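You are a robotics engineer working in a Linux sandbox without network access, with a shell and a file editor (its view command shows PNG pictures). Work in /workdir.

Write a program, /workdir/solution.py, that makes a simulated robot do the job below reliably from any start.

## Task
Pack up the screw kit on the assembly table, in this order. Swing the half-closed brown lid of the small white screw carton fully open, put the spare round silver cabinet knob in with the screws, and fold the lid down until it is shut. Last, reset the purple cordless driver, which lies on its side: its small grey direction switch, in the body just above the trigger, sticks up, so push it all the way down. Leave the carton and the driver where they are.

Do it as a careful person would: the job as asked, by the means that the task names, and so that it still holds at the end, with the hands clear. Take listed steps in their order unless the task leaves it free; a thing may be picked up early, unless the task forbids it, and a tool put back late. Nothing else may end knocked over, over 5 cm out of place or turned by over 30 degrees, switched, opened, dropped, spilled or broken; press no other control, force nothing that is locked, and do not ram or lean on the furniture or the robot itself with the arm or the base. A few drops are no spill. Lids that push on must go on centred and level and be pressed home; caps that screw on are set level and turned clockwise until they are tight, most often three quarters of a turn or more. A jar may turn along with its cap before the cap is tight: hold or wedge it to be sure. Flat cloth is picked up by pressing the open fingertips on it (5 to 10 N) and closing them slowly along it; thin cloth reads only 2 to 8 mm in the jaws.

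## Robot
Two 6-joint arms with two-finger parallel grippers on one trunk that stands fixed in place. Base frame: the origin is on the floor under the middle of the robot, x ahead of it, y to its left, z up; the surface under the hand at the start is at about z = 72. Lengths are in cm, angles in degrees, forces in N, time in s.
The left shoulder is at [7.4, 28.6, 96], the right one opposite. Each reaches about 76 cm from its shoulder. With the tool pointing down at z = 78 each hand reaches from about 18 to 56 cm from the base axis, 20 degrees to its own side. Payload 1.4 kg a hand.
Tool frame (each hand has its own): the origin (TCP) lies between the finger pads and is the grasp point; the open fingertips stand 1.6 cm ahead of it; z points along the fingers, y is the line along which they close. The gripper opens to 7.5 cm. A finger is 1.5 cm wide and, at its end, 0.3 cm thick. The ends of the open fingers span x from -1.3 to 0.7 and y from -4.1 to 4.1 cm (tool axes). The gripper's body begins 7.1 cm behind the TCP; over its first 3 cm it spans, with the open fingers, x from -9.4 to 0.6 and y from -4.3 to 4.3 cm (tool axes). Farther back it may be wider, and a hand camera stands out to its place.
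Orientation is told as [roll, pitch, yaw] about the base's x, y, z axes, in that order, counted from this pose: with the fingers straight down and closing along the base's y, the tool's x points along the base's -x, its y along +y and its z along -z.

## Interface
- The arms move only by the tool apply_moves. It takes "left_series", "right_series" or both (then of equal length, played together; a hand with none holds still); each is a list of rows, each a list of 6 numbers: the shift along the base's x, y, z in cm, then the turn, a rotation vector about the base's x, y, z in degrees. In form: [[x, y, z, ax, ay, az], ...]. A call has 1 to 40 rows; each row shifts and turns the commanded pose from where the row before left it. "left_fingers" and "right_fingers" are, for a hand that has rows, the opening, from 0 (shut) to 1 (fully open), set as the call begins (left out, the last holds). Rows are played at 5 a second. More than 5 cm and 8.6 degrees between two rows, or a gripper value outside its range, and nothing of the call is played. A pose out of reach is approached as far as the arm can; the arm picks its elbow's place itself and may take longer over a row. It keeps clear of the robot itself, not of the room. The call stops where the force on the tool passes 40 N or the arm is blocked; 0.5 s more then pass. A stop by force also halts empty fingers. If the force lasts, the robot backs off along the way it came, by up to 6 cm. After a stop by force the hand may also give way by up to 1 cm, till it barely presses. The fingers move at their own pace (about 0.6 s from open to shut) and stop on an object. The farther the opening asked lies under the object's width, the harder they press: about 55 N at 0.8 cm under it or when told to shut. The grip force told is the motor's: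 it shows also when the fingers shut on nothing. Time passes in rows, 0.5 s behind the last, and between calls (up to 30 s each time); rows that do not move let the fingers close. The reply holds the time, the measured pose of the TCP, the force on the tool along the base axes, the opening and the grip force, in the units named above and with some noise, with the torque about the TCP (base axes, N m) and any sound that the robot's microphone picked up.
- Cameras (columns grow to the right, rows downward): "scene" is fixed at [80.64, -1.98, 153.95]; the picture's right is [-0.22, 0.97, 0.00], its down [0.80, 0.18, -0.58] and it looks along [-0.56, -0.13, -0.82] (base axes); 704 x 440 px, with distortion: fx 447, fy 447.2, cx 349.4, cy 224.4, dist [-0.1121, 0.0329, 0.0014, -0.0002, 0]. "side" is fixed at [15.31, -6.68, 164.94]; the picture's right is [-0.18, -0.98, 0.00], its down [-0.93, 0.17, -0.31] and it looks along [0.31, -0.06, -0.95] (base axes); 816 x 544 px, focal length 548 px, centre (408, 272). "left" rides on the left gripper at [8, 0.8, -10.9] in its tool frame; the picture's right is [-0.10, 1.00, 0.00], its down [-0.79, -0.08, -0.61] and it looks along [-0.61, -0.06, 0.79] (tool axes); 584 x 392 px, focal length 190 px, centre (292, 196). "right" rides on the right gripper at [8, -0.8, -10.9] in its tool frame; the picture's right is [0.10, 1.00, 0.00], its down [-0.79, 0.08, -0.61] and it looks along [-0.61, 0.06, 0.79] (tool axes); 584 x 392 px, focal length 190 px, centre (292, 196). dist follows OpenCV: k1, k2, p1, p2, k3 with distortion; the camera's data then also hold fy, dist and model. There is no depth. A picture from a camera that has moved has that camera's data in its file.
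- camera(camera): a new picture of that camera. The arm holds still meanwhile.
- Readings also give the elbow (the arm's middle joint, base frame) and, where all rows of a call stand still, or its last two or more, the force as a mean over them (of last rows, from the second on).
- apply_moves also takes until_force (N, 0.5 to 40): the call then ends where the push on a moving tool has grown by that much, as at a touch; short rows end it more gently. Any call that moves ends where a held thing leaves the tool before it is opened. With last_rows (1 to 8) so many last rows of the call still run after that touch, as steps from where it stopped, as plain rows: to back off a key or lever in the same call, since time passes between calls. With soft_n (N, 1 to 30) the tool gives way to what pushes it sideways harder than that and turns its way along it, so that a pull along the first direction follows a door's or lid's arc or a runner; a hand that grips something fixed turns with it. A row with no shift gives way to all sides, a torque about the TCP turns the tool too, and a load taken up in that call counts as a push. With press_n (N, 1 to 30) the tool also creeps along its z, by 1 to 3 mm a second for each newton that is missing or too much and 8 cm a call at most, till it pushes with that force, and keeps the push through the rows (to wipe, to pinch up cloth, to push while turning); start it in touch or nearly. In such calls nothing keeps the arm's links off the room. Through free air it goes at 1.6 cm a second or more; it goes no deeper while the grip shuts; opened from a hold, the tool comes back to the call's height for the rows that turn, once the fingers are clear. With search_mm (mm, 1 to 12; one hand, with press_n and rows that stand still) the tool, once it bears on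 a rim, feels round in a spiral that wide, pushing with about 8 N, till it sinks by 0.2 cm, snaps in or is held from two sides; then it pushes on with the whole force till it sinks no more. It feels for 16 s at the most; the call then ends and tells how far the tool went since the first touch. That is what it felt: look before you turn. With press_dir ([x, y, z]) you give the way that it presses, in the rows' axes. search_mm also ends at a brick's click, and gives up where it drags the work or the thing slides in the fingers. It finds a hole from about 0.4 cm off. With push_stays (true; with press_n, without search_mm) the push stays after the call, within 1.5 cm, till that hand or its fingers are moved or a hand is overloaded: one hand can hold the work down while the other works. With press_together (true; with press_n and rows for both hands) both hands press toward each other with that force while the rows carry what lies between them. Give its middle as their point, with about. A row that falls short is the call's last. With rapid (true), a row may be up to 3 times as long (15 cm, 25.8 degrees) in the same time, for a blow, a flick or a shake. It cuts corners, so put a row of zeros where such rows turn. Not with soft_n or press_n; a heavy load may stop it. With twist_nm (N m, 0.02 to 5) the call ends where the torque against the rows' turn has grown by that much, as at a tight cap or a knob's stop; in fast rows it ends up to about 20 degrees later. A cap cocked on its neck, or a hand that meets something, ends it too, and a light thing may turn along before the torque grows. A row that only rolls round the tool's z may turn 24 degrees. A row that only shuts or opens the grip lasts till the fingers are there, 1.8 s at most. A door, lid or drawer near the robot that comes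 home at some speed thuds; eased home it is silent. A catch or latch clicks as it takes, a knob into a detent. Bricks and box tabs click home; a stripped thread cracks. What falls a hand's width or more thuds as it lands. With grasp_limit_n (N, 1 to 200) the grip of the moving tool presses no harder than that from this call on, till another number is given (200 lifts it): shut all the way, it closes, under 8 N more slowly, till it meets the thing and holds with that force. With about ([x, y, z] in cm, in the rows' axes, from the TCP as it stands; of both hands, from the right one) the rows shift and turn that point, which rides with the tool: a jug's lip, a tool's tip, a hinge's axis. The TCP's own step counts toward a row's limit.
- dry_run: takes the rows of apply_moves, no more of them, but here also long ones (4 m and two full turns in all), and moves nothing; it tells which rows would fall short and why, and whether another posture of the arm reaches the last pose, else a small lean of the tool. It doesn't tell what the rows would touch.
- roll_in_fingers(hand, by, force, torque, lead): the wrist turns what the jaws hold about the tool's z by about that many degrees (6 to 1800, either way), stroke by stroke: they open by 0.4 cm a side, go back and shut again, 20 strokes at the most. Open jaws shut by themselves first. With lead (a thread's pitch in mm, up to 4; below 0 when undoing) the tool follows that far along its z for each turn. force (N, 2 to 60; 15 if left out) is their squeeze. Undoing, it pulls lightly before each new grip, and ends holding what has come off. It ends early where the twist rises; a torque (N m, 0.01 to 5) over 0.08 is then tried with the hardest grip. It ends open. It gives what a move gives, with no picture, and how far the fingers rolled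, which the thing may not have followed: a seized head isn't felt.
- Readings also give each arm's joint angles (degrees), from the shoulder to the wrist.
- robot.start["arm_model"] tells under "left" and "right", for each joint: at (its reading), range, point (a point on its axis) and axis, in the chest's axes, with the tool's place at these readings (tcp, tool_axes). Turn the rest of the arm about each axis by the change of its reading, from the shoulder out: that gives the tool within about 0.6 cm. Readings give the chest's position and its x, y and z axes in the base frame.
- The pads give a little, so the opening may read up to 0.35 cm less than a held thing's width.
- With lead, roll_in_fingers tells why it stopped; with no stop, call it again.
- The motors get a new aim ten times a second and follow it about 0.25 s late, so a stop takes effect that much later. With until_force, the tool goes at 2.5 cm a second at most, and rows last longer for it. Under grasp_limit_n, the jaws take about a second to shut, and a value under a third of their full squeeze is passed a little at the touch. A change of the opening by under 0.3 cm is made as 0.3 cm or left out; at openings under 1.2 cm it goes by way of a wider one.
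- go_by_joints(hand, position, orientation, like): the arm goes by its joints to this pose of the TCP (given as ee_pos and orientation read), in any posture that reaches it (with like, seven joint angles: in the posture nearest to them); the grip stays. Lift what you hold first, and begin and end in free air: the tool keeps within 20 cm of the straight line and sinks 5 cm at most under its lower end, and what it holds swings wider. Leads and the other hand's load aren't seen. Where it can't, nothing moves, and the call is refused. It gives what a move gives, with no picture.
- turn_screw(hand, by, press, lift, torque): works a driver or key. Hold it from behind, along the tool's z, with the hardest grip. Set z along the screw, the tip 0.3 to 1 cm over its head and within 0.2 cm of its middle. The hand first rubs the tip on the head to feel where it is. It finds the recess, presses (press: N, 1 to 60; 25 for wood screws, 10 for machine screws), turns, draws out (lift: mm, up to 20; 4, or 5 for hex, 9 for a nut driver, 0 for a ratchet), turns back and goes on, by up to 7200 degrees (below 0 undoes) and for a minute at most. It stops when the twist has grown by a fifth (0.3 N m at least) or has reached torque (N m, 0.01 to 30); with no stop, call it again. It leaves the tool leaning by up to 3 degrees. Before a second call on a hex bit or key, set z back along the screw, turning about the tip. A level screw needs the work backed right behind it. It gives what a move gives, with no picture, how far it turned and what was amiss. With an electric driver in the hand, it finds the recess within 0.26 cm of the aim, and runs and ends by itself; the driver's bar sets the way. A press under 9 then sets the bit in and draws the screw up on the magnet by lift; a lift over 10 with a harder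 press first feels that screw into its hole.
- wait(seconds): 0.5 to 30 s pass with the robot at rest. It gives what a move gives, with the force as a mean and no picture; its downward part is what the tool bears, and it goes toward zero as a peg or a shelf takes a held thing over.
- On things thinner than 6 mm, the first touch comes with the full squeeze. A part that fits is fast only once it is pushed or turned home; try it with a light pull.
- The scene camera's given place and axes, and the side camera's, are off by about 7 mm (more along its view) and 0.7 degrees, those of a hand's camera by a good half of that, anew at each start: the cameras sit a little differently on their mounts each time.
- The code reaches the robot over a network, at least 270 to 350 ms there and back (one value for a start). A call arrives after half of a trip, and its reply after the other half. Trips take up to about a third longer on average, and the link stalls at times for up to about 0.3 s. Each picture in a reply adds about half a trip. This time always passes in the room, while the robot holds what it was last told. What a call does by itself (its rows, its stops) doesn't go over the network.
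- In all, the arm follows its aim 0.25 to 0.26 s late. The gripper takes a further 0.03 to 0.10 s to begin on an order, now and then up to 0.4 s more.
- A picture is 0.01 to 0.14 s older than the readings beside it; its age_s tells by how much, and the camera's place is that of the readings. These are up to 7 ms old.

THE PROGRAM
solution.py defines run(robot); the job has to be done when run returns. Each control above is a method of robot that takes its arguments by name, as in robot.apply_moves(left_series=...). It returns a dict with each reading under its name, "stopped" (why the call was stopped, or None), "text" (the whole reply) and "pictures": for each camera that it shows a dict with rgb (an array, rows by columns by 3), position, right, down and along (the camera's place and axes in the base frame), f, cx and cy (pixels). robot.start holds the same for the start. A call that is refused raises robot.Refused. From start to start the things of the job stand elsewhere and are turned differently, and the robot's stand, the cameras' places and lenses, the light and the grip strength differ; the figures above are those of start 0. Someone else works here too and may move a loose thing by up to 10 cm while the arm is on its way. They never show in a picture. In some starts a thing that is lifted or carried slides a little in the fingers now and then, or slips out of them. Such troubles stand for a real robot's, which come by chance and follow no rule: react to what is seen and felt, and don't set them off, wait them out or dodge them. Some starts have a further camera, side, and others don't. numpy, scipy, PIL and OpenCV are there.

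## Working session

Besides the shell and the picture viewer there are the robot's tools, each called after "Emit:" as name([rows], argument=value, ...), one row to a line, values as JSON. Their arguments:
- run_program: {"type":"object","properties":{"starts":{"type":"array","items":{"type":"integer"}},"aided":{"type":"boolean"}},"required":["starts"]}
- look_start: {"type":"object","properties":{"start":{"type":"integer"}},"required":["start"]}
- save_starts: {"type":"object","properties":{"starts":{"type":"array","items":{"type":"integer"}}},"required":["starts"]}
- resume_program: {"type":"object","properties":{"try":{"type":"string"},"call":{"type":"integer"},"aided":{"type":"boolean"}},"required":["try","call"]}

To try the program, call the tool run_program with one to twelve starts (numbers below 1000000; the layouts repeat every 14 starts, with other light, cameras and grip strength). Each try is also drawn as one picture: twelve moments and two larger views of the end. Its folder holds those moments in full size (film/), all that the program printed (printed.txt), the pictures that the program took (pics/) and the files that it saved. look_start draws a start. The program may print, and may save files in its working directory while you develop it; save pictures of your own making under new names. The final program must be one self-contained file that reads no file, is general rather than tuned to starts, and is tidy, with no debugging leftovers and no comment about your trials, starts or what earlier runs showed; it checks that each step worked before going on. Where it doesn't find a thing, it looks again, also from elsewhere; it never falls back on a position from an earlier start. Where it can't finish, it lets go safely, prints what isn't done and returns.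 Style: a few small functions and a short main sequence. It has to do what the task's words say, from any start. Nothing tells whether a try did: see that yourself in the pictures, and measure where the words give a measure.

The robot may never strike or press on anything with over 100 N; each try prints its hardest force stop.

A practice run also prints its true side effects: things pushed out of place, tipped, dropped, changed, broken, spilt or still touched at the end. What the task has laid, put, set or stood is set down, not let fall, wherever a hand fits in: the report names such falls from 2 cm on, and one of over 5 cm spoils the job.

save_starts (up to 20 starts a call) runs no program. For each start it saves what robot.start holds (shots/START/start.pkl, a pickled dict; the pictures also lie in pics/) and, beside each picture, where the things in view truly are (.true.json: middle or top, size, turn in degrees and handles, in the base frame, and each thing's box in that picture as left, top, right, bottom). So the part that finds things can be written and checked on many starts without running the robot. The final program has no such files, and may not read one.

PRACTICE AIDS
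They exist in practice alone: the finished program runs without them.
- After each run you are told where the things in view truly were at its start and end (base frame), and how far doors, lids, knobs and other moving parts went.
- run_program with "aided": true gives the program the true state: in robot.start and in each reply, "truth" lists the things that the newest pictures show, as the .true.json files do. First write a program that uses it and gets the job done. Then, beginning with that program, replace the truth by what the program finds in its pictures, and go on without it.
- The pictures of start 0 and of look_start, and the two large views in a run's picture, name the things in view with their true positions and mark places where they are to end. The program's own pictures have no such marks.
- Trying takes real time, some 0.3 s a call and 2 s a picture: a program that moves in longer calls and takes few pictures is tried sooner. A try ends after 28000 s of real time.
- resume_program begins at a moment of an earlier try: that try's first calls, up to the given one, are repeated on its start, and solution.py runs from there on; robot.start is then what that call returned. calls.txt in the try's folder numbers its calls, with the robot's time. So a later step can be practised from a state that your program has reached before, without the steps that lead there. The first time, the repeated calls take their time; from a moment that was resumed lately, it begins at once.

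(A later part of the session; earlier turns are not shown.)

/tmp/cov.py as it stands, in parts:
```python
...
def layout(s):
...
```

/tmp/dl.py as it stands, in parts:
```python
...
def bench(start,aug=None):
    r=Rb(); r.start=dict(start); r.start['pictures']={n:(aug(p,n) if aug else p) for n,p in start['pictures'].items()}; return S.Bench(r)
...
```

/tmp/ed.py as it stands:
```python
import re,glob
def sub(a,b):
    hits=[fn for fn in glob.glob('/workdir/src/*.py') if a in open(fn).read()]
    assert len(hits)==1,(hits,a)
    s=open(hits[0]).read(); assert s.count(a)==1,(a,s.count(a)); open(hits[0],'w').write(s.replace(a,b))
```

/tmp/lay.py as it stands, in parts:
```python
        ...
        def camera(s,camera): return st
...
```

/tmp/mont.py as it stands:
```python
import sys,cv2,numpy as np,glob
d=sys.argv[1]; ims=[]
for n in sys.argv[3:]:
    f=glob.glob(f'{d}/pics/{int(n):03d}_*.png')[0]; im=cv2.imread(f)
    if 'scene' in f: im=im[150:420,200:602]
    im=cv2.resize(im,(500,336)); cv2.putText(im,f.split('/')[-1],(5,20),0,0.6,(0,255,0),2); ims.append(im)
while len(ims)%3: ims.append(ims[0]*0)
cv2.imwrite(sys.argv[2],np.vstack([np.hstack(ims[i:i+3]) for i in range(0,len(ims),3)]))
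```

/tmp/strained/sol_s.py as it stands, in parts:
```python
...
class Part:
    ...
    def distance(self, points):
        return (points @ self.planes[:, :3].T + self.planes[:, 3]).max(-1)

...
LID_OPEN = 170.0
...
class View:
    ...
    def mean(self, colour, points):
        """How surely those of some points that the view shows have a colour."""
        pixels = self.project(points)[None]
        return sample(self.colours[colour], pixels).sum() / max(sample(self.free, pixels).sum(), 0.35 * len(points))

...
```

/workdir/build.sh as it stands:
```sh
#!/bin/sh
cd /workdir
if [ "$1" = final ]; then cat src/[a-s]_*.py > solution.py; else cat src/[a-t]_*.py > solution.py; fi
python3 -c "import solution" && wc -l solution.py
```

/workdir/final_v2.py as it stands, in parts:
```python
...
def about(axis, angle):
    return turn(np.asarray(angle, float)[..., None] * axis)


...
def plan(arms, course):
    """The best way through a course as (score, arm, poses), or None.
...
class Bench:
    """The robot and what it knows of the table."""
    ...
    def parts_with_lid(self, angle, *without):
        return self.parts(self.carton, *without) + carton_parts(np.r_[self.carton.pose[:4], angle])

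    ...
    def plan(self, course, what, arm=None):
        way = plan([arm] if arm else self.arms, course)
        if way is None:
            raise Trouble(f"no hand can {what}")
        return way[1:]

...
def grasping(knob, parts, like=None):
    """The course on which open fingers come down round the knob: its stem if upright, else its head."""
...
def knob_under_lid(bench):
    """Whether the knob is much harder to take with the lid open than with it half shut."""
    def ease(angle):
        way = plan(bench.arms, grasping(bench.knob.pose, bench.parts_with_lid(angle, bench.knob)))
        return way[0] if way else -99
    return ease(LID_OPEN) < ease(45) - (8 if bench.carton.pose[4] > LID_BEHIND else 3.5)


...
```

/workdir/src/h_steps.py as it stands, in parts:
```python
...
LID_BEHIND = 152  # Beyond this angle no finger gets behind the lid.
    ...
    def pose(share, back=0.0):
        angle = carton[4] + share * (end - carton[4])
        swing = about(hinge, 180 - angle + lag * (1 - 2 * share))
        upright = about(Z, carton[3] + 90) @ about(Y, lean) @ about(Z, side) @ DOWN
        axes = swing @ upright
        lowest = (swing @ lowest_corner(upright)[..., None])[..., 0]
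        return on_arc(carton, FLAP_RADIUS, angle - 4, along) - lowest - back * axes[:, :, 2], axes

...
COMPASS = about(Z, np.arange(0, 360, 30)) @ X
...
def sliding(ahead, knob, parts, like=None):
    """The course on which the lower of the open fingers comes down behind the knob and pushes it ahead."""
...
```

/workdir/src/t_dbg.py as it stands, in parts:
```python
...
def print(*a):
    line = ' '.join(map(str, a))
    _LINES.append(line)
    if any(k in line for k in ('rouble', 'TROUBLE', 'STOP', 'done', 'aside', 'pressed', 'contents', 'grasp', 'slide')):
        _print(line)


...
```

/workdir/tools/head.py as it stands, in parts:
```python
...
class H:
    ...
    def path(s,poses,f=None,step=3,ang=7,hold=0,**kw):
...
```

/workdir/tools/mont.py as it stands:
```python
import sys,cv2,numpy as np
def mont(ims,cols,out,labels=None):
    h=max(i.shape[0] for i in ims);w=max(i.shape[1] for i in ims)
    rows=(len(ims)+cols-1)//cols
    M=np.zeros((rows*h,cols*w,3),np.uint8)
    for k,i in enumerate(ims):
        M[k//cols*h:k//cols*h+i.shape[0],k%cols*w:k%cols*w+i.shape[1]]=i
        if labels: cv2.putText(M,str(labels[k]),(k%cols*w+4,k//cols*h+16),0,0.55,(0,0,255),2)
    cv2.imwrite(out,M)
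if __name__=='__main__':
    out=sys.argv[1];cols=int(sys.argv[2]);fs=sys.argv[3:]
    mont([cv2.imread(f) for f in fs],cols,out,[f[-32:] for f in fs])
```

View /tmp/m1.png

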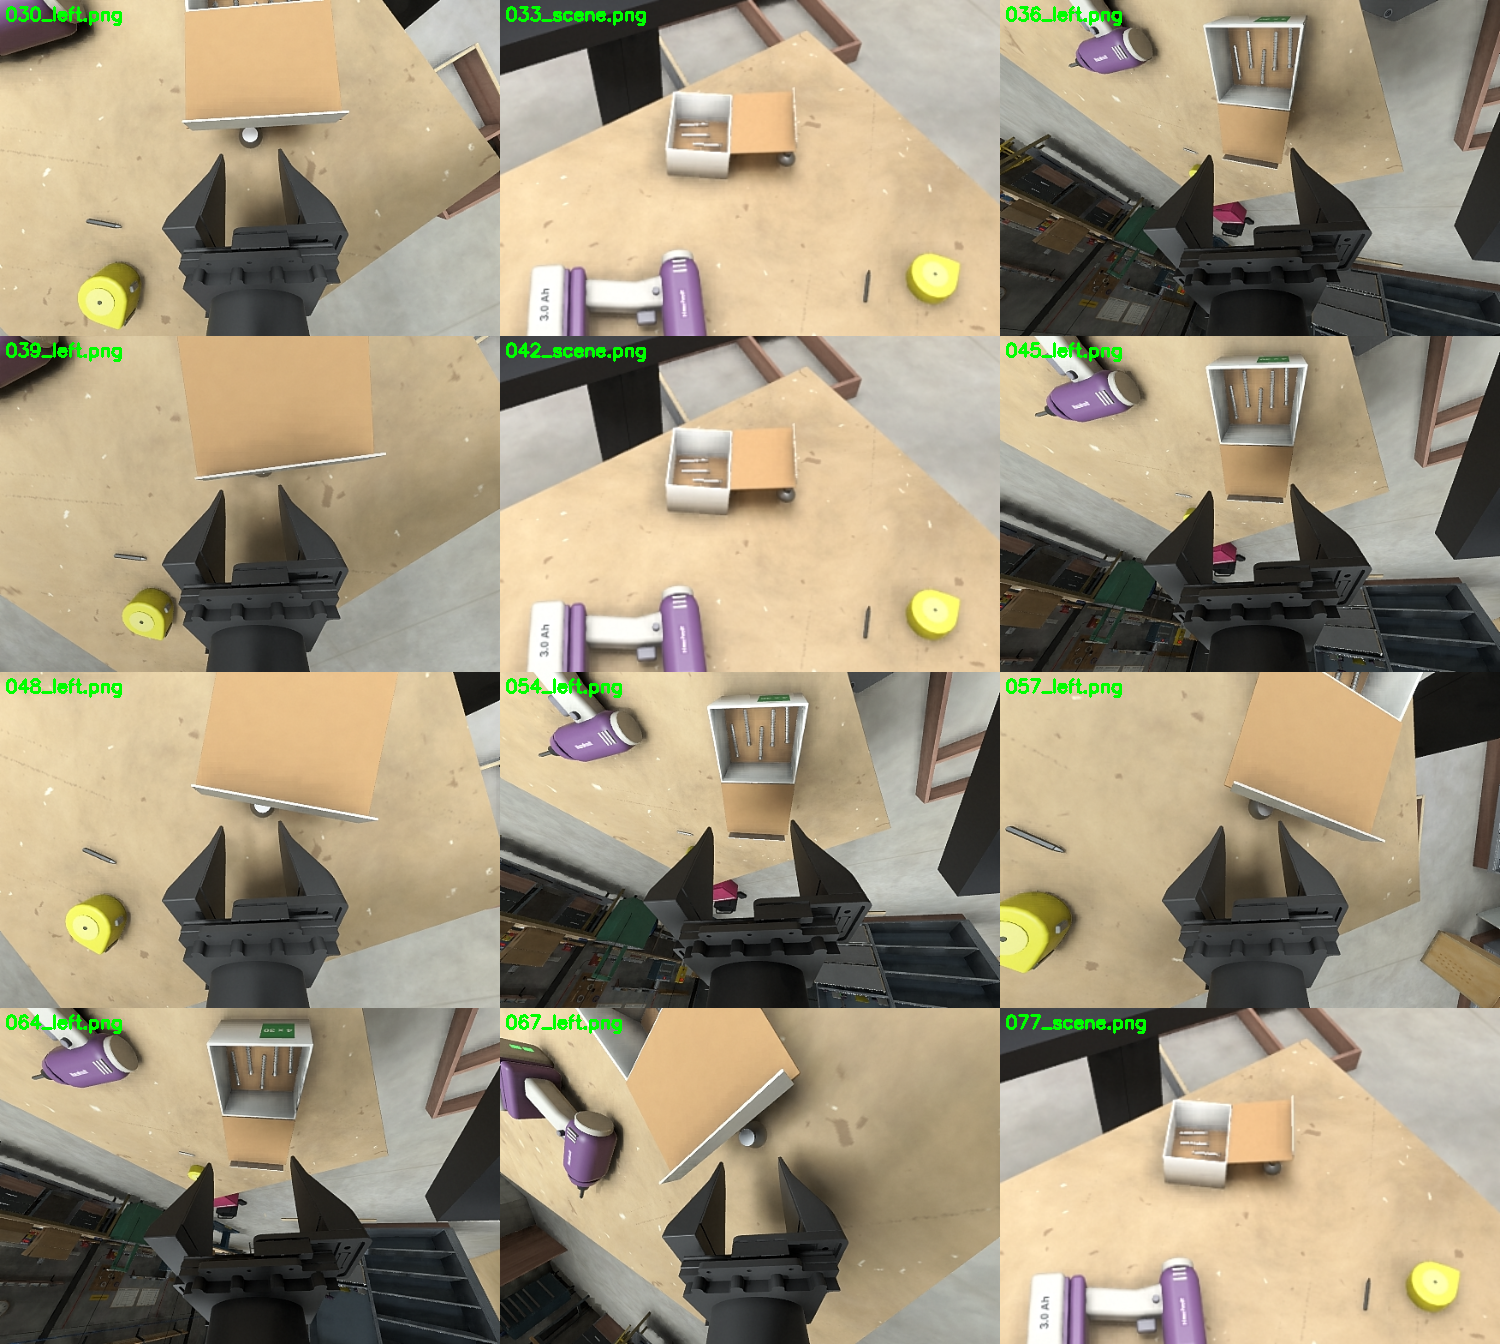

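View /tmp/m2.png

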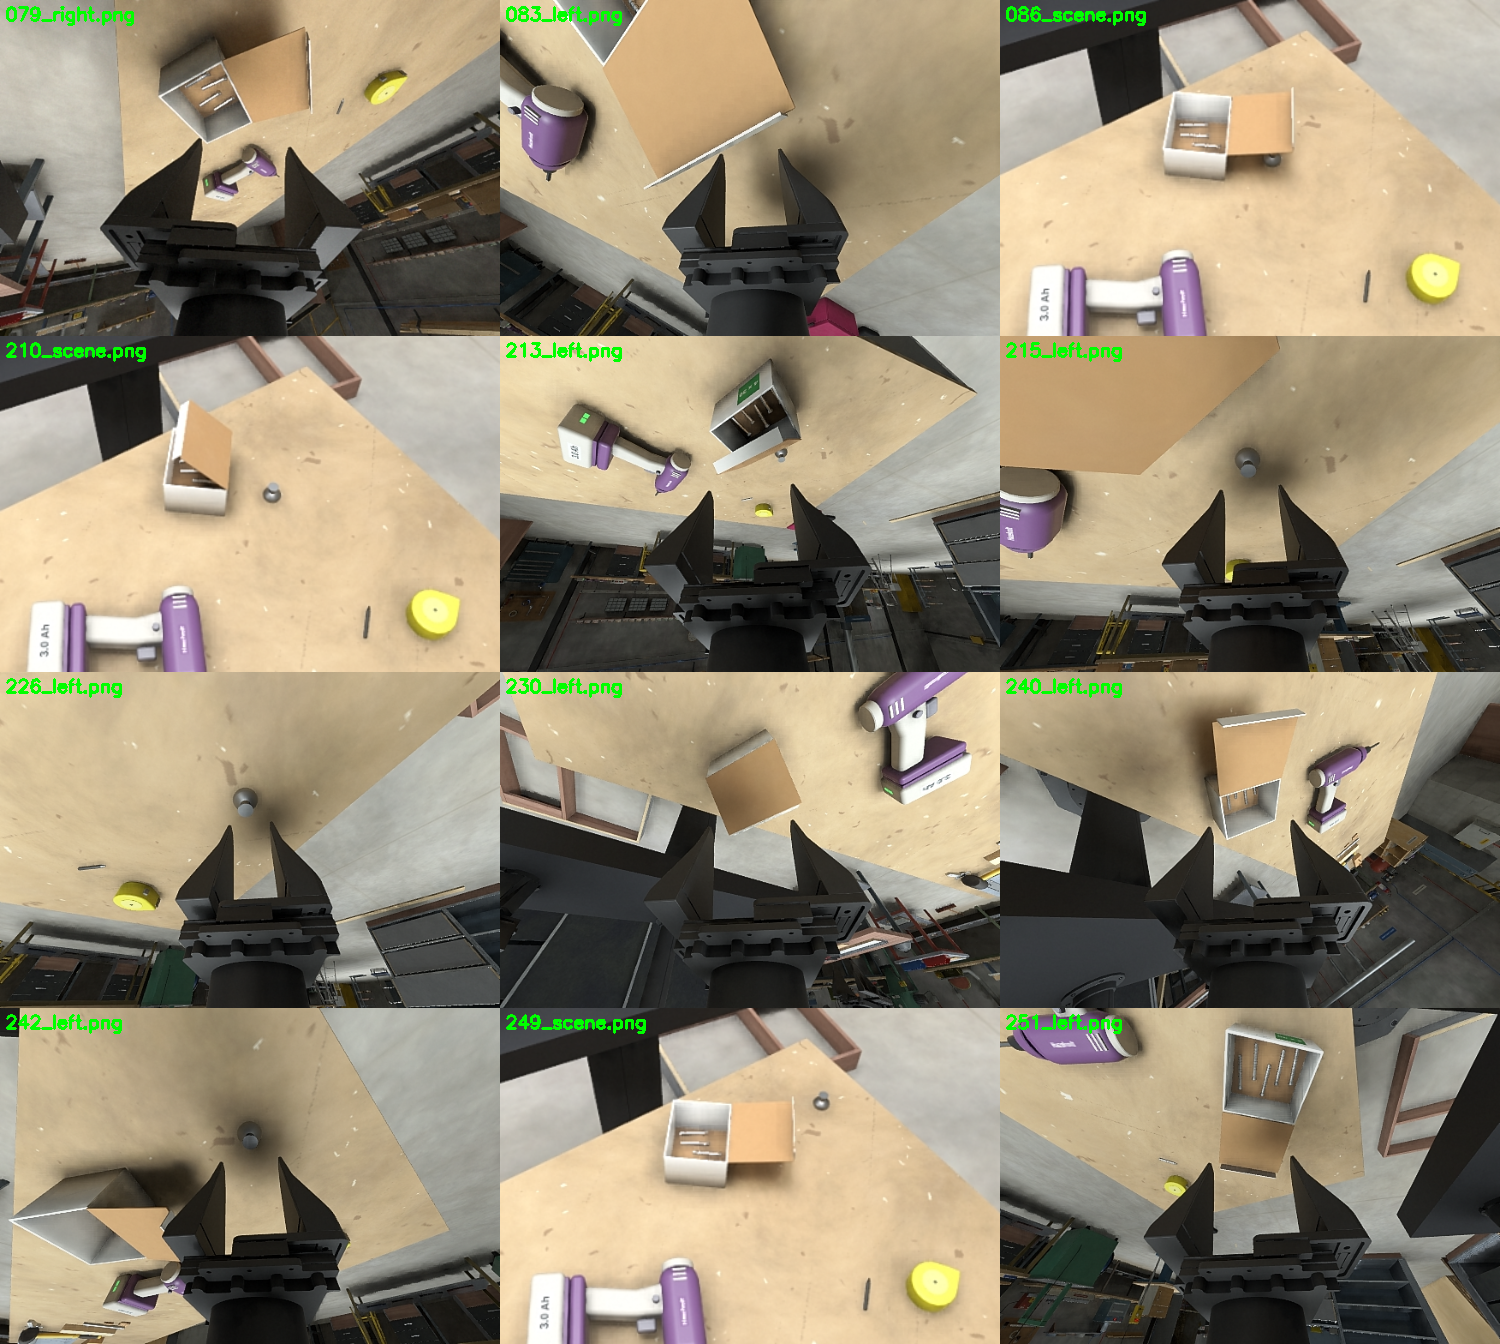

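```bash
cd /workdir && python3 /tmp/mont.py /workdir/runs/057_start256 /tmp/m1.png 253 255 264 274 276 287; for s in 200 214 228 242; do for d in runs/*_start$s; do echo $d $(wc -l < $d/calls.txt) $(cat $d/printed.txt | tail -3 | cut -c1-100); done; done; cat src/t_dbg.py
```

```text
runs/030_start200 98 contents 1.44 pressed [ 0.34 0.34 -0.01] [ 0. -0. 11.] All done.
runs/033_start214 98 All done.
runs/035_start228 96 contents 1.34 pressed [ 0.02 -0. -0.1 ] [-0. 0. 12.] All done.
runs/045_start242 94 All done.


import pickle, time, traceback
np.set_printoptions(precision=2, suppress=True, linewidth=160)
LOG, MOVES = [], []
TRUTH = {}
_print, _LINES = print, []


def print(*a):
    line = ' '.join(map(str, a))
    _LINES.append(line)
    if any(k in line for k in ('rouble', 'TROUBLE', 'STOP', 'done', 'aside', 'pressed', 'contents', 'grasp', 'slide')):
        _print(line)


def _truth(reply):
    T = {t['name']: t for t in reply.get('truth', [])}
    TRUTH.clear()
    if 'open screw carton' in T:
        c = T['open screw carton']
        TRUTH['carton'] = np.array([*c['centre'][:2], 72, c['yaw'] + 180, T.get('carton lid', {}).get('now', np.nan)])
    if 'cabinet knob' in T:
        c = T['cabinet knob']
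        TRUTH['knob'] = np.array([*c['centre'][:2], c['foot_top_z'][0], 0, c['tilt']])
    if 'cordless driver direction switch' in T:
        c = T['cordless driver direction switch']
        TRUTH['driver'] = np.array([*c['centre'][:2], 72, -18, c['now']])


class _Robot:
    def __init__(self, robot):
        self._r = robot

    def __getattr__(self, name):
        return getattr(self._r, name)

    def camera(self, camera):
        r = self._r.camera(camera=camera)
        e = dict(r)
        e['tag'] = _STEP[-1]
        b = _BENCH[0]
        for arm in b.arms:
            if arm.name == camera:
                e['pose'], e['gap'], e['loaded'] = arm.pose, arm.gap, arm.loaded
                e['twist'], e['wobble'] = b.hand_cameras[camera].twist, 2. if b.hand_cameras[camera].learnt else 3.
        e['known'] = {t.name: None if t.pose is None else t.pose.copy() for t in b.things}
        e['lid_known'] = b.carton.lid_known
        LOG.append(e)
        _truth(r)
        return r


_STEP, _BENCH = ['find'], []
_init, _look, _play, _route = Bench.__init__, Bench.look, Arm.play, Arm.route


def _new_init(self, robot):
    _BENCH.append(self)
    if _OLD:
        now, robot.start = robot.start, _OLD
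        _init(self, robot)
        for arm in self.arms:
            arm.reading = now
    else:
        _init(self, robot)
    print('cameras', list(self.table_colours))
    if _NO_SIDE:
        self.table_colours.pop('side', None)


def _new_look(self, name, thing, view=None):
    s = _look(self, name, thing, view)
    txt = f"  #{len(LOG)} {name[:5]} {thing.name} "
    if s:
        d = s.pose - TRUTH.get(thing.name, np.full(5, np.nan))
        d[3] = (d[3] + 180) % 360 - 180
        txt += f"{s.pose.round(1)} c{s.colour:.2f} e{s.edges:.2f}" + (f" err {d.round(1)}" if thing.name in TRUTH else "")
    else:
        txt += f"NOT SEEN {np.array(getattr(thing, 'last', []))}"
    print(txt)
    return s


def _new_play(self, poses, gap=None, rest=0, **options):
    global _DROP
    if _DROP and self.loaded and _STEP[-1] == 'pack_knob' and len(poses) > 6:
        _play(self, poses[:max(1, int(len(poses) * _DROP))])
        _DROP = 0
        _play(self, [], 5, 4)
        _play(self, [], 0, 4)
        return False
    if False and _STEP[-1] in _TRACE and len(poses) > 12 and gap is None and self.gap < 1:
        return all(_new_play(self, poses[i:i + 2]) for i in range(0, len(poses), 2))
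    ok = _play(self, poses, gap, rest, **options)
    r = self.reading
    if not ok or 'short' in r['text']:
        print('  STOP', self.name, r['stopped'], '|', [l for l in r['text'].split('\n') if 'short' in l][:1])
    MOVES.append(dict(step=_STEP[-1], arm=self.name, n=len(poses), goal=poses[-1] if poses else None, pose=self.pose, gap=self.gap, F=self.read('ft_force'), t=r['t'], stopped=r['stopped'], joints=self.read('joint angles'), options=options, grip=float(self.read('grasp_force')), text=r['text']))
    if _TRACE and _STEP[-1] in _TRACE and self.pose[0][2] < 92:
        q = self.robot._r.camera(camera=_TRACE_CAM if _TRACE_CAM in self.robot.start['pictures'] else 'scene')
        T = {t['name']: t for t in q.get('truth', [])}
        c = T.get('open screw carton')
        MOVES[-1]['truth'] = c and (c['centre'], c['yaw'], c['tilt'], T.get('carton lid', {}).get('now'))
    return ok


def _new_route(self, *a):
    return _route(self, *a)


_contents, _bear = Carton.contents, Arm.bear_down


def _new_contents(self, view):
    r = _contents(self, view)
    print(f'   contents {r:.2f}')
    return r


def _new_bear(self, goal, force):
    _bear(self, goal, force)
    print('   pressed', (self.pose[0] - goal[0]) @ about(Z, -18), self.read('ft_force').round(0))


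Carton.contents, Arm.bear_down = _new_contents, _new_bear


def _wrap(f):
    def g(*a, **k):
        _STEP.append(f.__name__)
        print(f.__name__, max(a.reading['t'] for a in _BENCH[0].arms))
        try:
            r = f(*a, **k)
            if f.__name__ == 'switch_height':
                print('   height', r, 'true', TRUTH.get('driver', [None] * 5)[4])
            return r
        finally:
            _STEP.pop()
    return g


_ONLY_OPEN, _NO_SIDE, _DROP, _COLLECT = False, False, 0, False
_OLD, _RESUME = None, '/workdir/runs/024_start4'
_TRACE, _TRACE_CAM = (), 'scene'
Bench.__init__, Bench.look, Arm.play, Arm.route = _new_init, _new_look, _new_play, _new_route
for _n in ('sweep_lid', 'raise_lid', 'pick_knob', 'pack_knob', 'reset_switch', 'move_knob_aside', 'knob_packed', 'set_down', 'let_go', 'switch_height', 'slide_knob'):
    if _n in globals():
        globals()[_n] = _wrap(globals()[_n])
_run = run
if _COLLECT:
    def _run(robot):
        b = Bench(robot)
        if _OLD:
            b.carton.pose = np.array([40.3, 0.8, 72, 242, 170.])
        survey(b)
        out = []
        for k in range(8):
            try:
                if b.knob.pose is None:
                    b.find(b.knob)
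                keep = Arm.attitudes
                if k == 0:
                    A = b.plan(grasping(np.array([64.2, 16.6, 72, 0, 0]), FURNITURE), '')[1][0][1]
                    Arm.attitudes = lambda self, p: A[None] if p[2] < 74 else keep(self, p)
                arm = pick_knob(b)
                Arm.attitudes = keep
                g = arm.gap
                tip, axes = arm.pose
                arm.move([(tip + 3 * Z + 3 * Y, axes), (tip + 3 * Z - 1 * Y, axes), (tip, axes)], 0.5)
                check_hold(arm)
                out.append(f"{b.knob.pose[4]:.0f}:{g:.2f}>{arm.gap:.2f}/{arm.read('grasp_force'):.0f}")
                r = robot._r.camera(camera=arm.name)
                t = [t for t in r['truth'] if t['name'] == 'cabinet knob']
                if t:
                    print('pressed', b.knob.pose[:3], (t[0]['centre'] - arm.pose[0]) @ arm.pose[1], t[0]['tilt'], arm.read('joint angles'))
                tip, axes = arm.taken_at
                tip = tip + (np.array([64.2, 16.6, 0]) - b.knob.pose[:3]) * [1, 1, 0]
                set_down(b, arm, [(tip - back * axes[:, 2] + 0.1 * Z, axes) for back in (5, 1.5, 0)])
            except Trouble as e:
                out.append(str(e))
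                let_go(b)
        print('done', out)
_PUSH = None
if _PUSH:
    _open, _best = open_lid, best_slide

    def open_lid(b):
        global _PUSH, best_slide
        _open(b)
        for k in range(8 if _PUSH else 0):
            to = np.r_[_PUSH - b.knob.pose[:2], 0]
            if norm(to) < 1.8:
                break
            for ang in (0, 20, -20, 40, -40):
                ahead = about(Z, ang) @ to / norm(to)
                if plan(b.arms, sliding(ahead, b.knob.pose, b.parts(b.knob))):
                    before = b.knob.pose.copy()
                    best_slide = lambda *a: ahead
                    try:
                        slide_knob(b)
                    except Trouble as e:
                        print('slide test', e)
                    best_slide = _best
                    print('slide test', ahead, before[:2], b.knob.pose[:2])
                    break
            else:
                break
        _PUSH = None
if _ONLY_OPEN:
    def _run(robot):
        b = Bench(robot)
        survey(b)
        push_lid_home(b, LID_OPEN)


def run(robot):
    wrapped = _Robot(robot)
    if len(robot.start['pictures']) < 2:
        old = pickle.load(open(_RESUME + '/log.pkl', 'rb'))[0]
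        now = robot.wait(seconds=0.5)
        wrapped.start = {**old, **{k: v for k, v in now.items() if k != 'pictures'}}
        for name in ('left', 'right'):
            wrapped.start['pictures'][name] = robot.camera(camera=name)['pictures'][name] if 0 else old['pictures'][name]
        global _OLD
        _OLD = old
    try:
        _run(wrapped)
    except Trouble as e:
        print('TROUBLE', e)
    finally:
        pickle.dump([dict(robot.start)] + LOG, open('log.pkl', 'wb'))
        open('debug.txt', 'w').write('\n'.join(_LINES))
        pickle.dump(MOVES, open('moves.pkl', 'wb'))


_hover, _hold = hover_over_knob, check_hold


def hover_over_knob(bench, *a):
    arm, poses = _hover(bench, *a)
    a = poses[0][1]
    print('   grasp', arm.name, f'gap {arm.gap:.1f} bank {a[2, 1]:.2f} slant {slant(a[:, 2]):.0f}', arm.joints(*poses[2]).round(0))
    return arm, poses


def check_hold(arm):
    print(f'   hold {arm.gap:.2f}')
    _hold(arm)
```

View /tmp/m1.png

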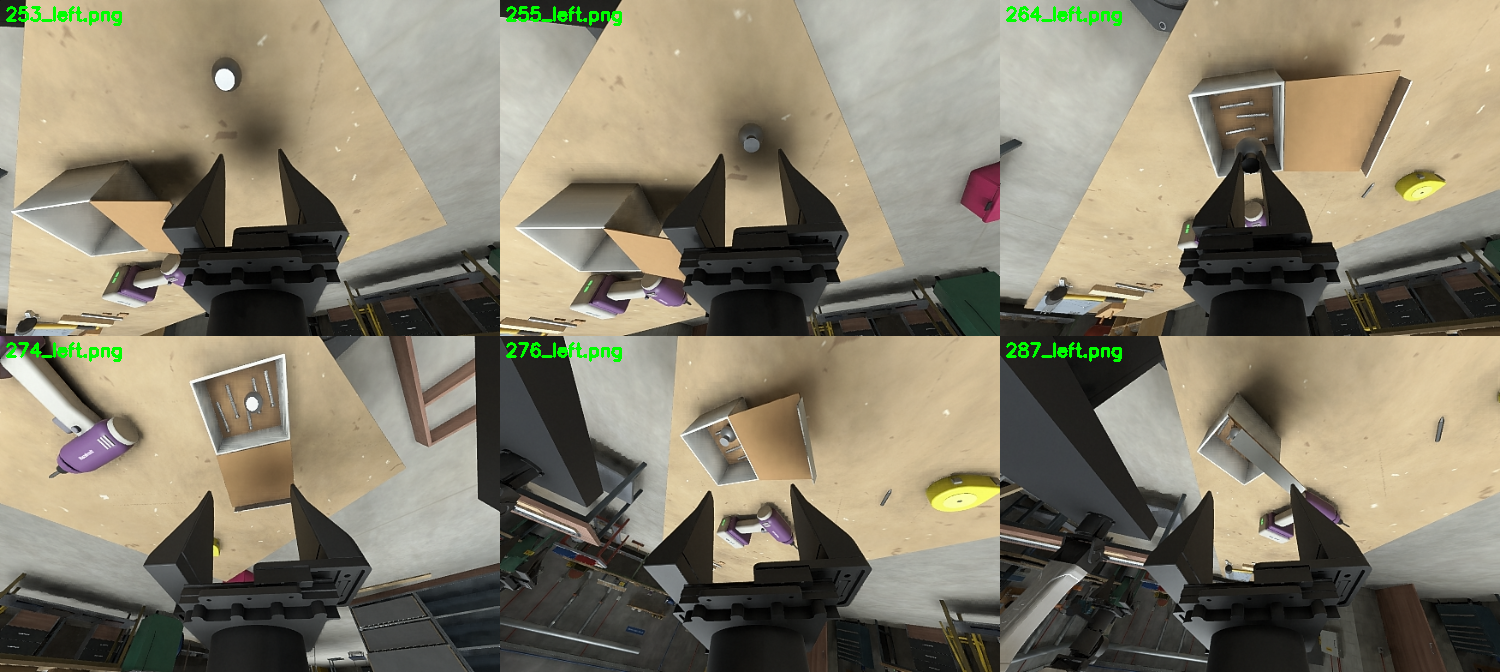

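```bash
cd /workdir && cat /tmp/lay.py | head -40; cat /tmp/dl.py | head -60; ls shots | tr '\n' ' '
```

```text
from cov7 import *
import importlib; importlib.reload(S)
from solution import *
from rp import Fake
def job(a):
    s,xy=a
    st=pickle.load(open(f'/workdir/shots/{s}/start.pkl','rb'))
    class R:
        start=st
        def camera(s,camera): return st
    b=S.Bench(R()); arms,c,k,d=layout(s)
    b.carton.pose=np.r_[c[:4],47]; b.driver.pose=d; b.knob.pose=k if xy is None else np.r_[xy,72,0,0]
    if not S.knob_under_lid(b): return f'{s%14} {b.knob.pose[:2]} not under'
    w=S.plan(b.arms,S.grasping(b.knob.pose,b.parts(b.knob)))
    if not w: return f'{s%14} {xy} no grasp'
    arm=w[1]; tip,axes=arm.taken_at=w[2][2]; arm.held=(S.middle_of(b.knob.parts)-tip)@axes
    v=b.view('scene'); l=S.plan([arm],S.laying(b,v))
    if not l: return f'{s%14} {xy} no laying'
    tip,axes=l[2][-1]; at=tip+axes@arm.held; k0=b.knob.pose; b.knob.pose=np.r_[at[:2],72,0,0]
    e=S.plan(b.arms,S.grasping(b.knob.pose,b.parts_with_lid(170,b.knob)))
    return f'{s%14} {k0[:2]} {arm.name} {w[0]:.0f} -> {at[:2]} score {l[0]:.1f} bare {S.bareness(v,np.r_[at[:2],72][None])[0]:.2f} ease {e and e[0]:.1f}'
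if __name__=='__main__':
    J=[(s,None) for s in range(300,314)]+[(351,(71,3)),(351,(72.5,4.4)),(309,(66,8)),(309,(62,12)),(303,(64,12)),(303,(69,9)),(303,(60,14)),(305,(48,5)),(307,(50,14))]
    with Pool(2) as p:
        for r in p.imap(job,J): print(r,flush=True)
from rp import *
class Rb:
    def camera(s,camera): return {'pictures':{camera:s.p}}
def bench(start,aug=None):
    r=Rb(); r.start=dict(start); r.start['pictures']={n:(aug(p,n) if aug else p) for n,p in start['pictures'].items()}; return S.Bench(r)
def vw(b,e,aug=None):
    name=e['name']; b.robot.p=aug(e['pic'],name) if aug else e['pic']
    if name in b.hand_cameras:
        hc=b.hand_cameras[name]; arm=hc.arm; tip,axes=e['pose']
        arm.reading={f'{name}_ee_pos':tip-1.6*axes[:,2],f'{name}_orientation':Rotation.from_matrix(axes@S.DOWN).as_euler('xyz',degrees=True),f'{name}_finger_gap':e['gap']}
        arm.held=np.zeros(3) if e['loaded'] else None; hc.twist=e['twist']; hc.learnt=e['wobble']<2.5
    return b.view(name)
def runs(pat='*'):
    for f in sorted(glob.glob(f'/tmp/ds/{pat}.pkl')): yield (os.path.basename(f)[:-4],*pickle.load(open(f,'rb')))
0 1 10 11 12 13 14 15 16 17 18 19 2 247 3 300 301 302 303 304 305 306 307 308 309 310 311 312 313 314 315 316 317 318 319 320 321 322 323 324 325 326 327 328 329 330 331 332 333 334 335 336 337 338 339 340 341 342 343 344 345 346 347 348 349 350 351 352 353 354 355 356 357 358 359 360 361 362 363 364 365 366 367 368 369 370 371 372 373 374 375 376 377 378 379 4 5 6 7 8 9 
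```

```bash
cd /tmp && cat > /tmp/ul.py <<'EOF'
from cov7 import *
import importlib; importlib.reload(S)
sys.path.insert(0,'/workdir')
import final_v2 as V2
def ease(M,st,c,k,d,angle):
    class R:
        start=st
    b=M.Bench(R()); b.carton.pose=np.r_[c[:4],47]; b.driver.pose=d; b.knob.pose=k
    w=M.plan(b.arms,M.grasping(k,b.parts_with_lid(angle,b.knob)))
    return (w[0] if w else -99), M.knob_under_lid(b)
def job(s):
    st=pickle.load(open(f'/workdir/shots/{s}/start.pkl','rb'))
    arms,c,k,d=layout(s)
    loc=(k[:3]-c[:3])@S.about(S.Z,c[3])
    out=f'{s%14:2d} local {loc[:2].round(1)} '
    for M in (V2,S):
        a,u=ease(M,st,c,k,d,170); b,_=ease(M,st,c,k,d,45)
        out+=f' | open {a:.1f} half {b:.1f} under {u}'
    return out
if __name__=='__main__':
    with Pool(2) as p:
        for r in p.imap(job,range(308,322)): print(r,flush=True)
EOF
python3 ul.py
```

```text
 0 local [  6.7 -18. ]  | open -0.8 half -0.8 under False | open -0.6 half -0.6 under False
 1 local [ 1.5 17.9]  | open -12.3 half -12.3 under False | open -9.8 half -10.2 under False
 2 local [  7.3 -23.7]  | open -0.8 half -0.8 under False | open -0.6 half -0.6 under False
 3 local [-31.9  13.5]  | open -0.8 half -0.8 under False | open -0.6 half -0.6 under False
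 4 local [-14.8   1.2]  | open -3.9 half -0.4 under True | open -3.3 half -0.4 under False
 5 local [-14.8  10.6]  | open -1.8 half -1.0 under False | open -1.2 half -0.9 under False
 6 local [-22.9 -13.7]  | open -4.0 half -4.0 under False | open -3.6 half -3.6 under False
 7 local [  6.9 -10. ]  | open -1.5 half -2.6 under False | open -1.4 half -1.9 under False
 8 local [ 8.1 21.6]  | open -3.0 half -3.0 under False | open -2.2 half -2.3 under False
 9 local [-6.5 11.2]  | open -99.0 half -5.3 under True | open -99.0 half -5.0 under True
10 local [11.9 23.2]  | open -0.8 half -0.8 under False | open -0.6 half -0.6 under False
11 local [ -6.2 -19.6]  | open -0.4 half -0.4 under False | open -0.4 half -0.4 under False
12 local [-11.7 -19.3]  | open -0.9 half -0.9 under False | open -0.7 half -0.7 under False
13 local [-18.4  15.8]  | open -1.0 half -1.0 under False | open -0.8 half -0.8 under False
```

```bash
cd /workdir && cat > solution.py <<'EOF'
def run(robot):
    print({k: v for k, v in robot.start.items() if k.startswith('left') or k == 't'})
    for cam in ('left', 'scene'):
        r = robot.camera(camera=cam)
        print(cam, [(t['centre'], t.get('tilt')) for t in r.get('truth', []) if t['name'] == 'cabinet knob'])
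EOF
```

```text
(no output)
```

Emit:
resume_program(try="057_start256", call=200, aided=true)

```text
start 256: the program ran to its end; ended at 824 s after 2 calls; force stops 0; side effects: none; picture: runs/058_start256/film.png
truly, at the start (base frame, cm): carton lid middle [40.6, 1.4, 83.1], turned to 39.8 degrees (shut 0.0, open 170.0); cabinet knob middle [48.4, 13.1, 73.3], turned -68.0 degrees; open screw carton middle [40.2, 0.7, 75.7], turned 61.0 degrees; cordless driver direction switch middle [62.2, -16.0, 75.5], slid to 0.8 (shut 0.0, open 0.8); carcass screw middle [35.8, 1.6, 72.8], turned 68.0 degrees; carcass screw middle [38.0, 1.0, 72.8], turned 63.0 degrees; carcass screw middle [40.7, 2.0, 72.8], turned 59.0 degrees; carcass screw middle [41.6, -1.1, 72.8], turned 67.0 degrees; carcass screw middle [44.5, -0.6, 72.8], turned 68.0 degrees; battery pack middle [59.0, -29.7, 75.7], turned -18.0 degrees; cordless driver middle [63.5, -19.2, 75.2], turned -18.0 degrees; cordless driver trigger middle [64.4, -18.3, 75.1], slid to -0.0 (shut 0.0, open 0.8)
truly, at the end (base frame, cm): carton lid middle [45.4, 9.5, 80.6], turned to 170.0 degrees (shut 0.0, open 170.0); cabinet knob middle [45.3, 24.7, 73.3], turned -59.0 degrees; open screw carton middle [40.2, 0.5, 75.7], turned 60.0 degrees; cordless driver direction switch middle [62.2, -16.0, 75.5], slid to 0.8 (shut 0.0, open 0.8); carcass screw middle [40.8, 1.9, 72.8], turned 58.0 degrees; carcass screw middle [38.0, 0.9, 72.8], turned 62.0 degrees; carcass screw middle [35.9, 1.6, 72.8], turned 66.0 degrees; carcass screw middle [41.6, -1.3, 72.8], turned 66.0 degrees; driver bit middle [72.5, 12.5, 72.3], turned 138.0 degrees; tape measure middle [75.9, 21.1, 73.7], turned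 130.0 degrees
truly, parts that move: carton lid turns from 0 (shut) to 170 (open) degrees: 39.8 at the start, 39.8 to 170 on the way, 170 at the end; cordless driver direction switch slides from 0 (shut) to 8 (open) mm: 8 at the start, 8 to 8 on the way, 8 at the end; cordless driver trigger slides from 0 (shut) to 8 (open) mm: -0 at the start, -0 to -0 on the way, -0 at the end; cordless driver chuck turns from 0 (shut) to 360 (open) degrees: -0 at the start, -0 to -0 on the way, -0 at the end; battery release button turns from 0 (shut) to 10 (open) degrees: -0 at the start, -0 to -0 on the way, -0 at the end
{'t': 823.1, 'left_ee_pos': [45.27, 24.62, 80.33], 'left_orientation': [0.6, -1.1, -33.0], 'left_ft_force': [-4.6, 1.0, 1.1], 'left_wrist_torque': [-0.06, 0.03, -0.03], 'left_finger_gap': 5.2, 'left_grasp_force': 0.1, 'left_joint angles': [10.3, 43.8, 0.0, 84.9, 50.1, 90.1, -22.7], 'left_elbow': [25.89, 26.4, 115.13]}
left [([45.3, 24.7, 73.3], 0)]
scene [([45.3, 24.7, 73.3], 0)]
```

Emit:
resume_program(try="057_start256", call=202, aided=true)

```text
start 256: the program ran to its end; ended at 829 s after 2 calls; force stops 0; side effects: none; picture: runs/059_start256/film.png
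truly, at the start (base frame, cm): carton lid middle [40.6, 1.4, 83.1], turned to 39.8 degrees (shut 0.0, open 170.0); cabinet knob middle [48.4, 13.1, 73.3], turned -68.0 degrees; open screw carton middle [40.2, 0.7, 75.7], turned 61.0 degrees; cordless driver direction switch middle [62.2, -16.0, 75.5], slid to 0.8 (shut 0.0, open 0.8); carcass screw middle [35.8, 1.6, 72.8], turned 68.0 degrees; carcass screw middle [38.0, 1.0, 72.8], turned 63.0 degrees; carcass screw middle [40.7, 2.0, 72.8], turned 59.0 degrees; carcass screw middle [41.6, -1.1, 72.8], turned 67.0 degrees; carcass screw middle [44.5, -0.6, 72.8], turned 68.0 degrees; battery pack middle [59.0, -29.7, 75.7], turned -18.0 degrees; cordless driver middle [63.5, -19.2, 75.2], turned -18.0 degrees; cordless driver trigger middle [64.4, -18.3, 75.1], slid to -0.0 (shut 0.0, open 0.8)
truly, at the end (base frame, cm): carton lid middle [45.4, 9.5, 80.6], turned to 170.0 degrees (shut 0.0, open 170.0); cabinet knob middle [39.0, 26.4, 73.3], turned -57.0 degrees; open screw carton middle [40.2, 0.5, 75.7], turned 60.0 degrees; cordless driver direction switch middle [62.2, -16.0, 75.5], slid to 0.8 (shut 0.0, open 0.8); carcass screw middle [40.8, 1.9, 72.8], turned 58.0 degrees; carcass screw middle [38.0, 0.9, 72.8], turned 62.0 degrees; carcass screw middle [35.9, 1.6, 72.8], turned 66.0 degrees; carcass screw middle [44.5, -0.8, 72.8], turned 67.0 degrees; carcass screw middle [41.6, -1.3, 72.8], turned 66.0 degrees; driver bit middle [72.5, 12.5, 72.3], turned 138.0 degrees; tape measure middle [75.9, 21.1, 73.7], turned 130.0 degrees
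truly, parts that move: carton lid turns from 0 (shut) to 170 (open) degrees: 39.8 at the start, 39.8 to 170 on the way, 170 at the end; cordless driver direction switch slides from 0 (shut) to 8 (open) mm: 8 at the start, 8 to 8 on the way, 8 at the end; cordless driver trigger slides from 0 (shut) to 8 (open) mm: -0 at the start, -0 to -0 on the way, -0 at the end
{'t': 827.5, 'left_ee_pos': [45.08, 24.9, 74.85], 'left_orientation': [0.2, -0.2, -32.6], 'left_ft_force': [0.2, -0.3, 2.2], 'left_wrist_torque': [0.01, 0.03, 0.0], 'left_finger_gap': 5.2, 'left_grasp_force': 0.0, 'left_joint angles': [9.9, 50.3, 0.0, 87.1, 42.4, 90.1, -22.6], 'left_elbow': [28.01, 26.11, 112.89], "left joints allow a turn about the tool's z of": [90.0, -140.0]}
left [([39.0, 26.4, 73.3], 0)]
scene [([39.0, 26.4, 73.3], 0)]
```

```bash
cd /tmp && python3 - <<'EOF'
from ed import sub
sub('''    """Whether the knob is much harder to get at with the lid open than with it half shut."""
    def ease(angle):
        knob, parts = bench.knob.pose, bench.parts_with_lid(angle, bench.knob)
        way = plan(bench.arms, grasping(knob, parts))
        if way:
            return way[0]
        return -50 if any(plan(bench.arms, sliding(ahead, knob, parts)) for ahead in COMPASS) else -99
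    return ease(LID_OPEN) < ease(45) - (8 if bench.carton.pose[4] > LID_BEHIND else 3.5)
''','''    """Whether the open lid overhangs the knob, or makes it much harder to get at than the half-shut lid."""
    knob = bench.knob.pose

    def ease(angle):
        parts = bench.parts_with_lid(angle, bench.knob)
        way = plan(bench.arms, grasping(knob, parts))
        if way:
            return way[0]
        return -50 if any(plan(bench.arms, sliding(ahead, knob, parts)) for ahead in COMPASS) else -99

    lid = next(part for part in bench.parts_with_lid(LID_OPEN) if part.name == "lid")
    overhung = lid.distance(np.r_[knob[:2], lid.corners[:, 2].mean()]) < 2.5
    return overhung or ease(LID_OPEN) < ease(45) - (8 if bench.carton.pose[4] > LID_BEHIND else 3)
''')
EOF
cd /workdir && ./build.sh final && cd /tmp && python3 ul.py
```

```text
1456 solution.py
 0 local [  6.7 -18. ]  | open -0.8 half -0.8 under False | open -0.6 half -0.6 under False
 1 local [ 1.5 17.9]  | open -12.3 half -12.3 under False | open -9.8 half -10.2 under False
 2 local [  7.3 -23.7]  | open -0.8 half -0.8 under False | open -0.6 half -0.6 under False
 3 local [-31.9  13.5]  | open -0.8 half -0.8 under False | open -0.6 half -0.6 under False
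 4 local [-14.8   1.2]  | open -3.9 half -0.4 under True | open -3.3 half -0.4 under True
 5 local [-14.8  10.6]  | open -1.8 half -1.0 under False | open -1.2 half -0.9 under False
 6 local [-22.9 -13.7]  | open -4.0 half -4.0 under False | open -3.6 half -3.6 under False
 7 local [  6.9 -10. ]  | open -1.5 half -2.6 under False | open -1.4 half -1.9 under False
 8 local [ 8.1 21.6]  | open -3.0 half -3.0 under False | open -2.2 half -2.3 under False
 9 local [-6.5 11.2]  | open -99.0 half -5.3 under True | open -99.0 half -5.0 under True
10 local [11.9 23.2]  | open -0.8 half -0.8 under False | open -0.6 half -0.6 under False
11 local [ -6.2 -19.6]  | open -0.4 half -0.4 under False | open -0.4 half -0.4 under False
12 local [-11.7 -19.3]  | open -0.9 half -0.9 under False | open -0.7 half -0.7 under False
13 local [-18.4  15.8]  | open -1.0 half -1.0 under False | open -0.8 half -0.8 under False
```

```bash
cd /workdir && cp solution.py final_v3.py && awk 'length>116' solution.py
```

```text
(no output)
```

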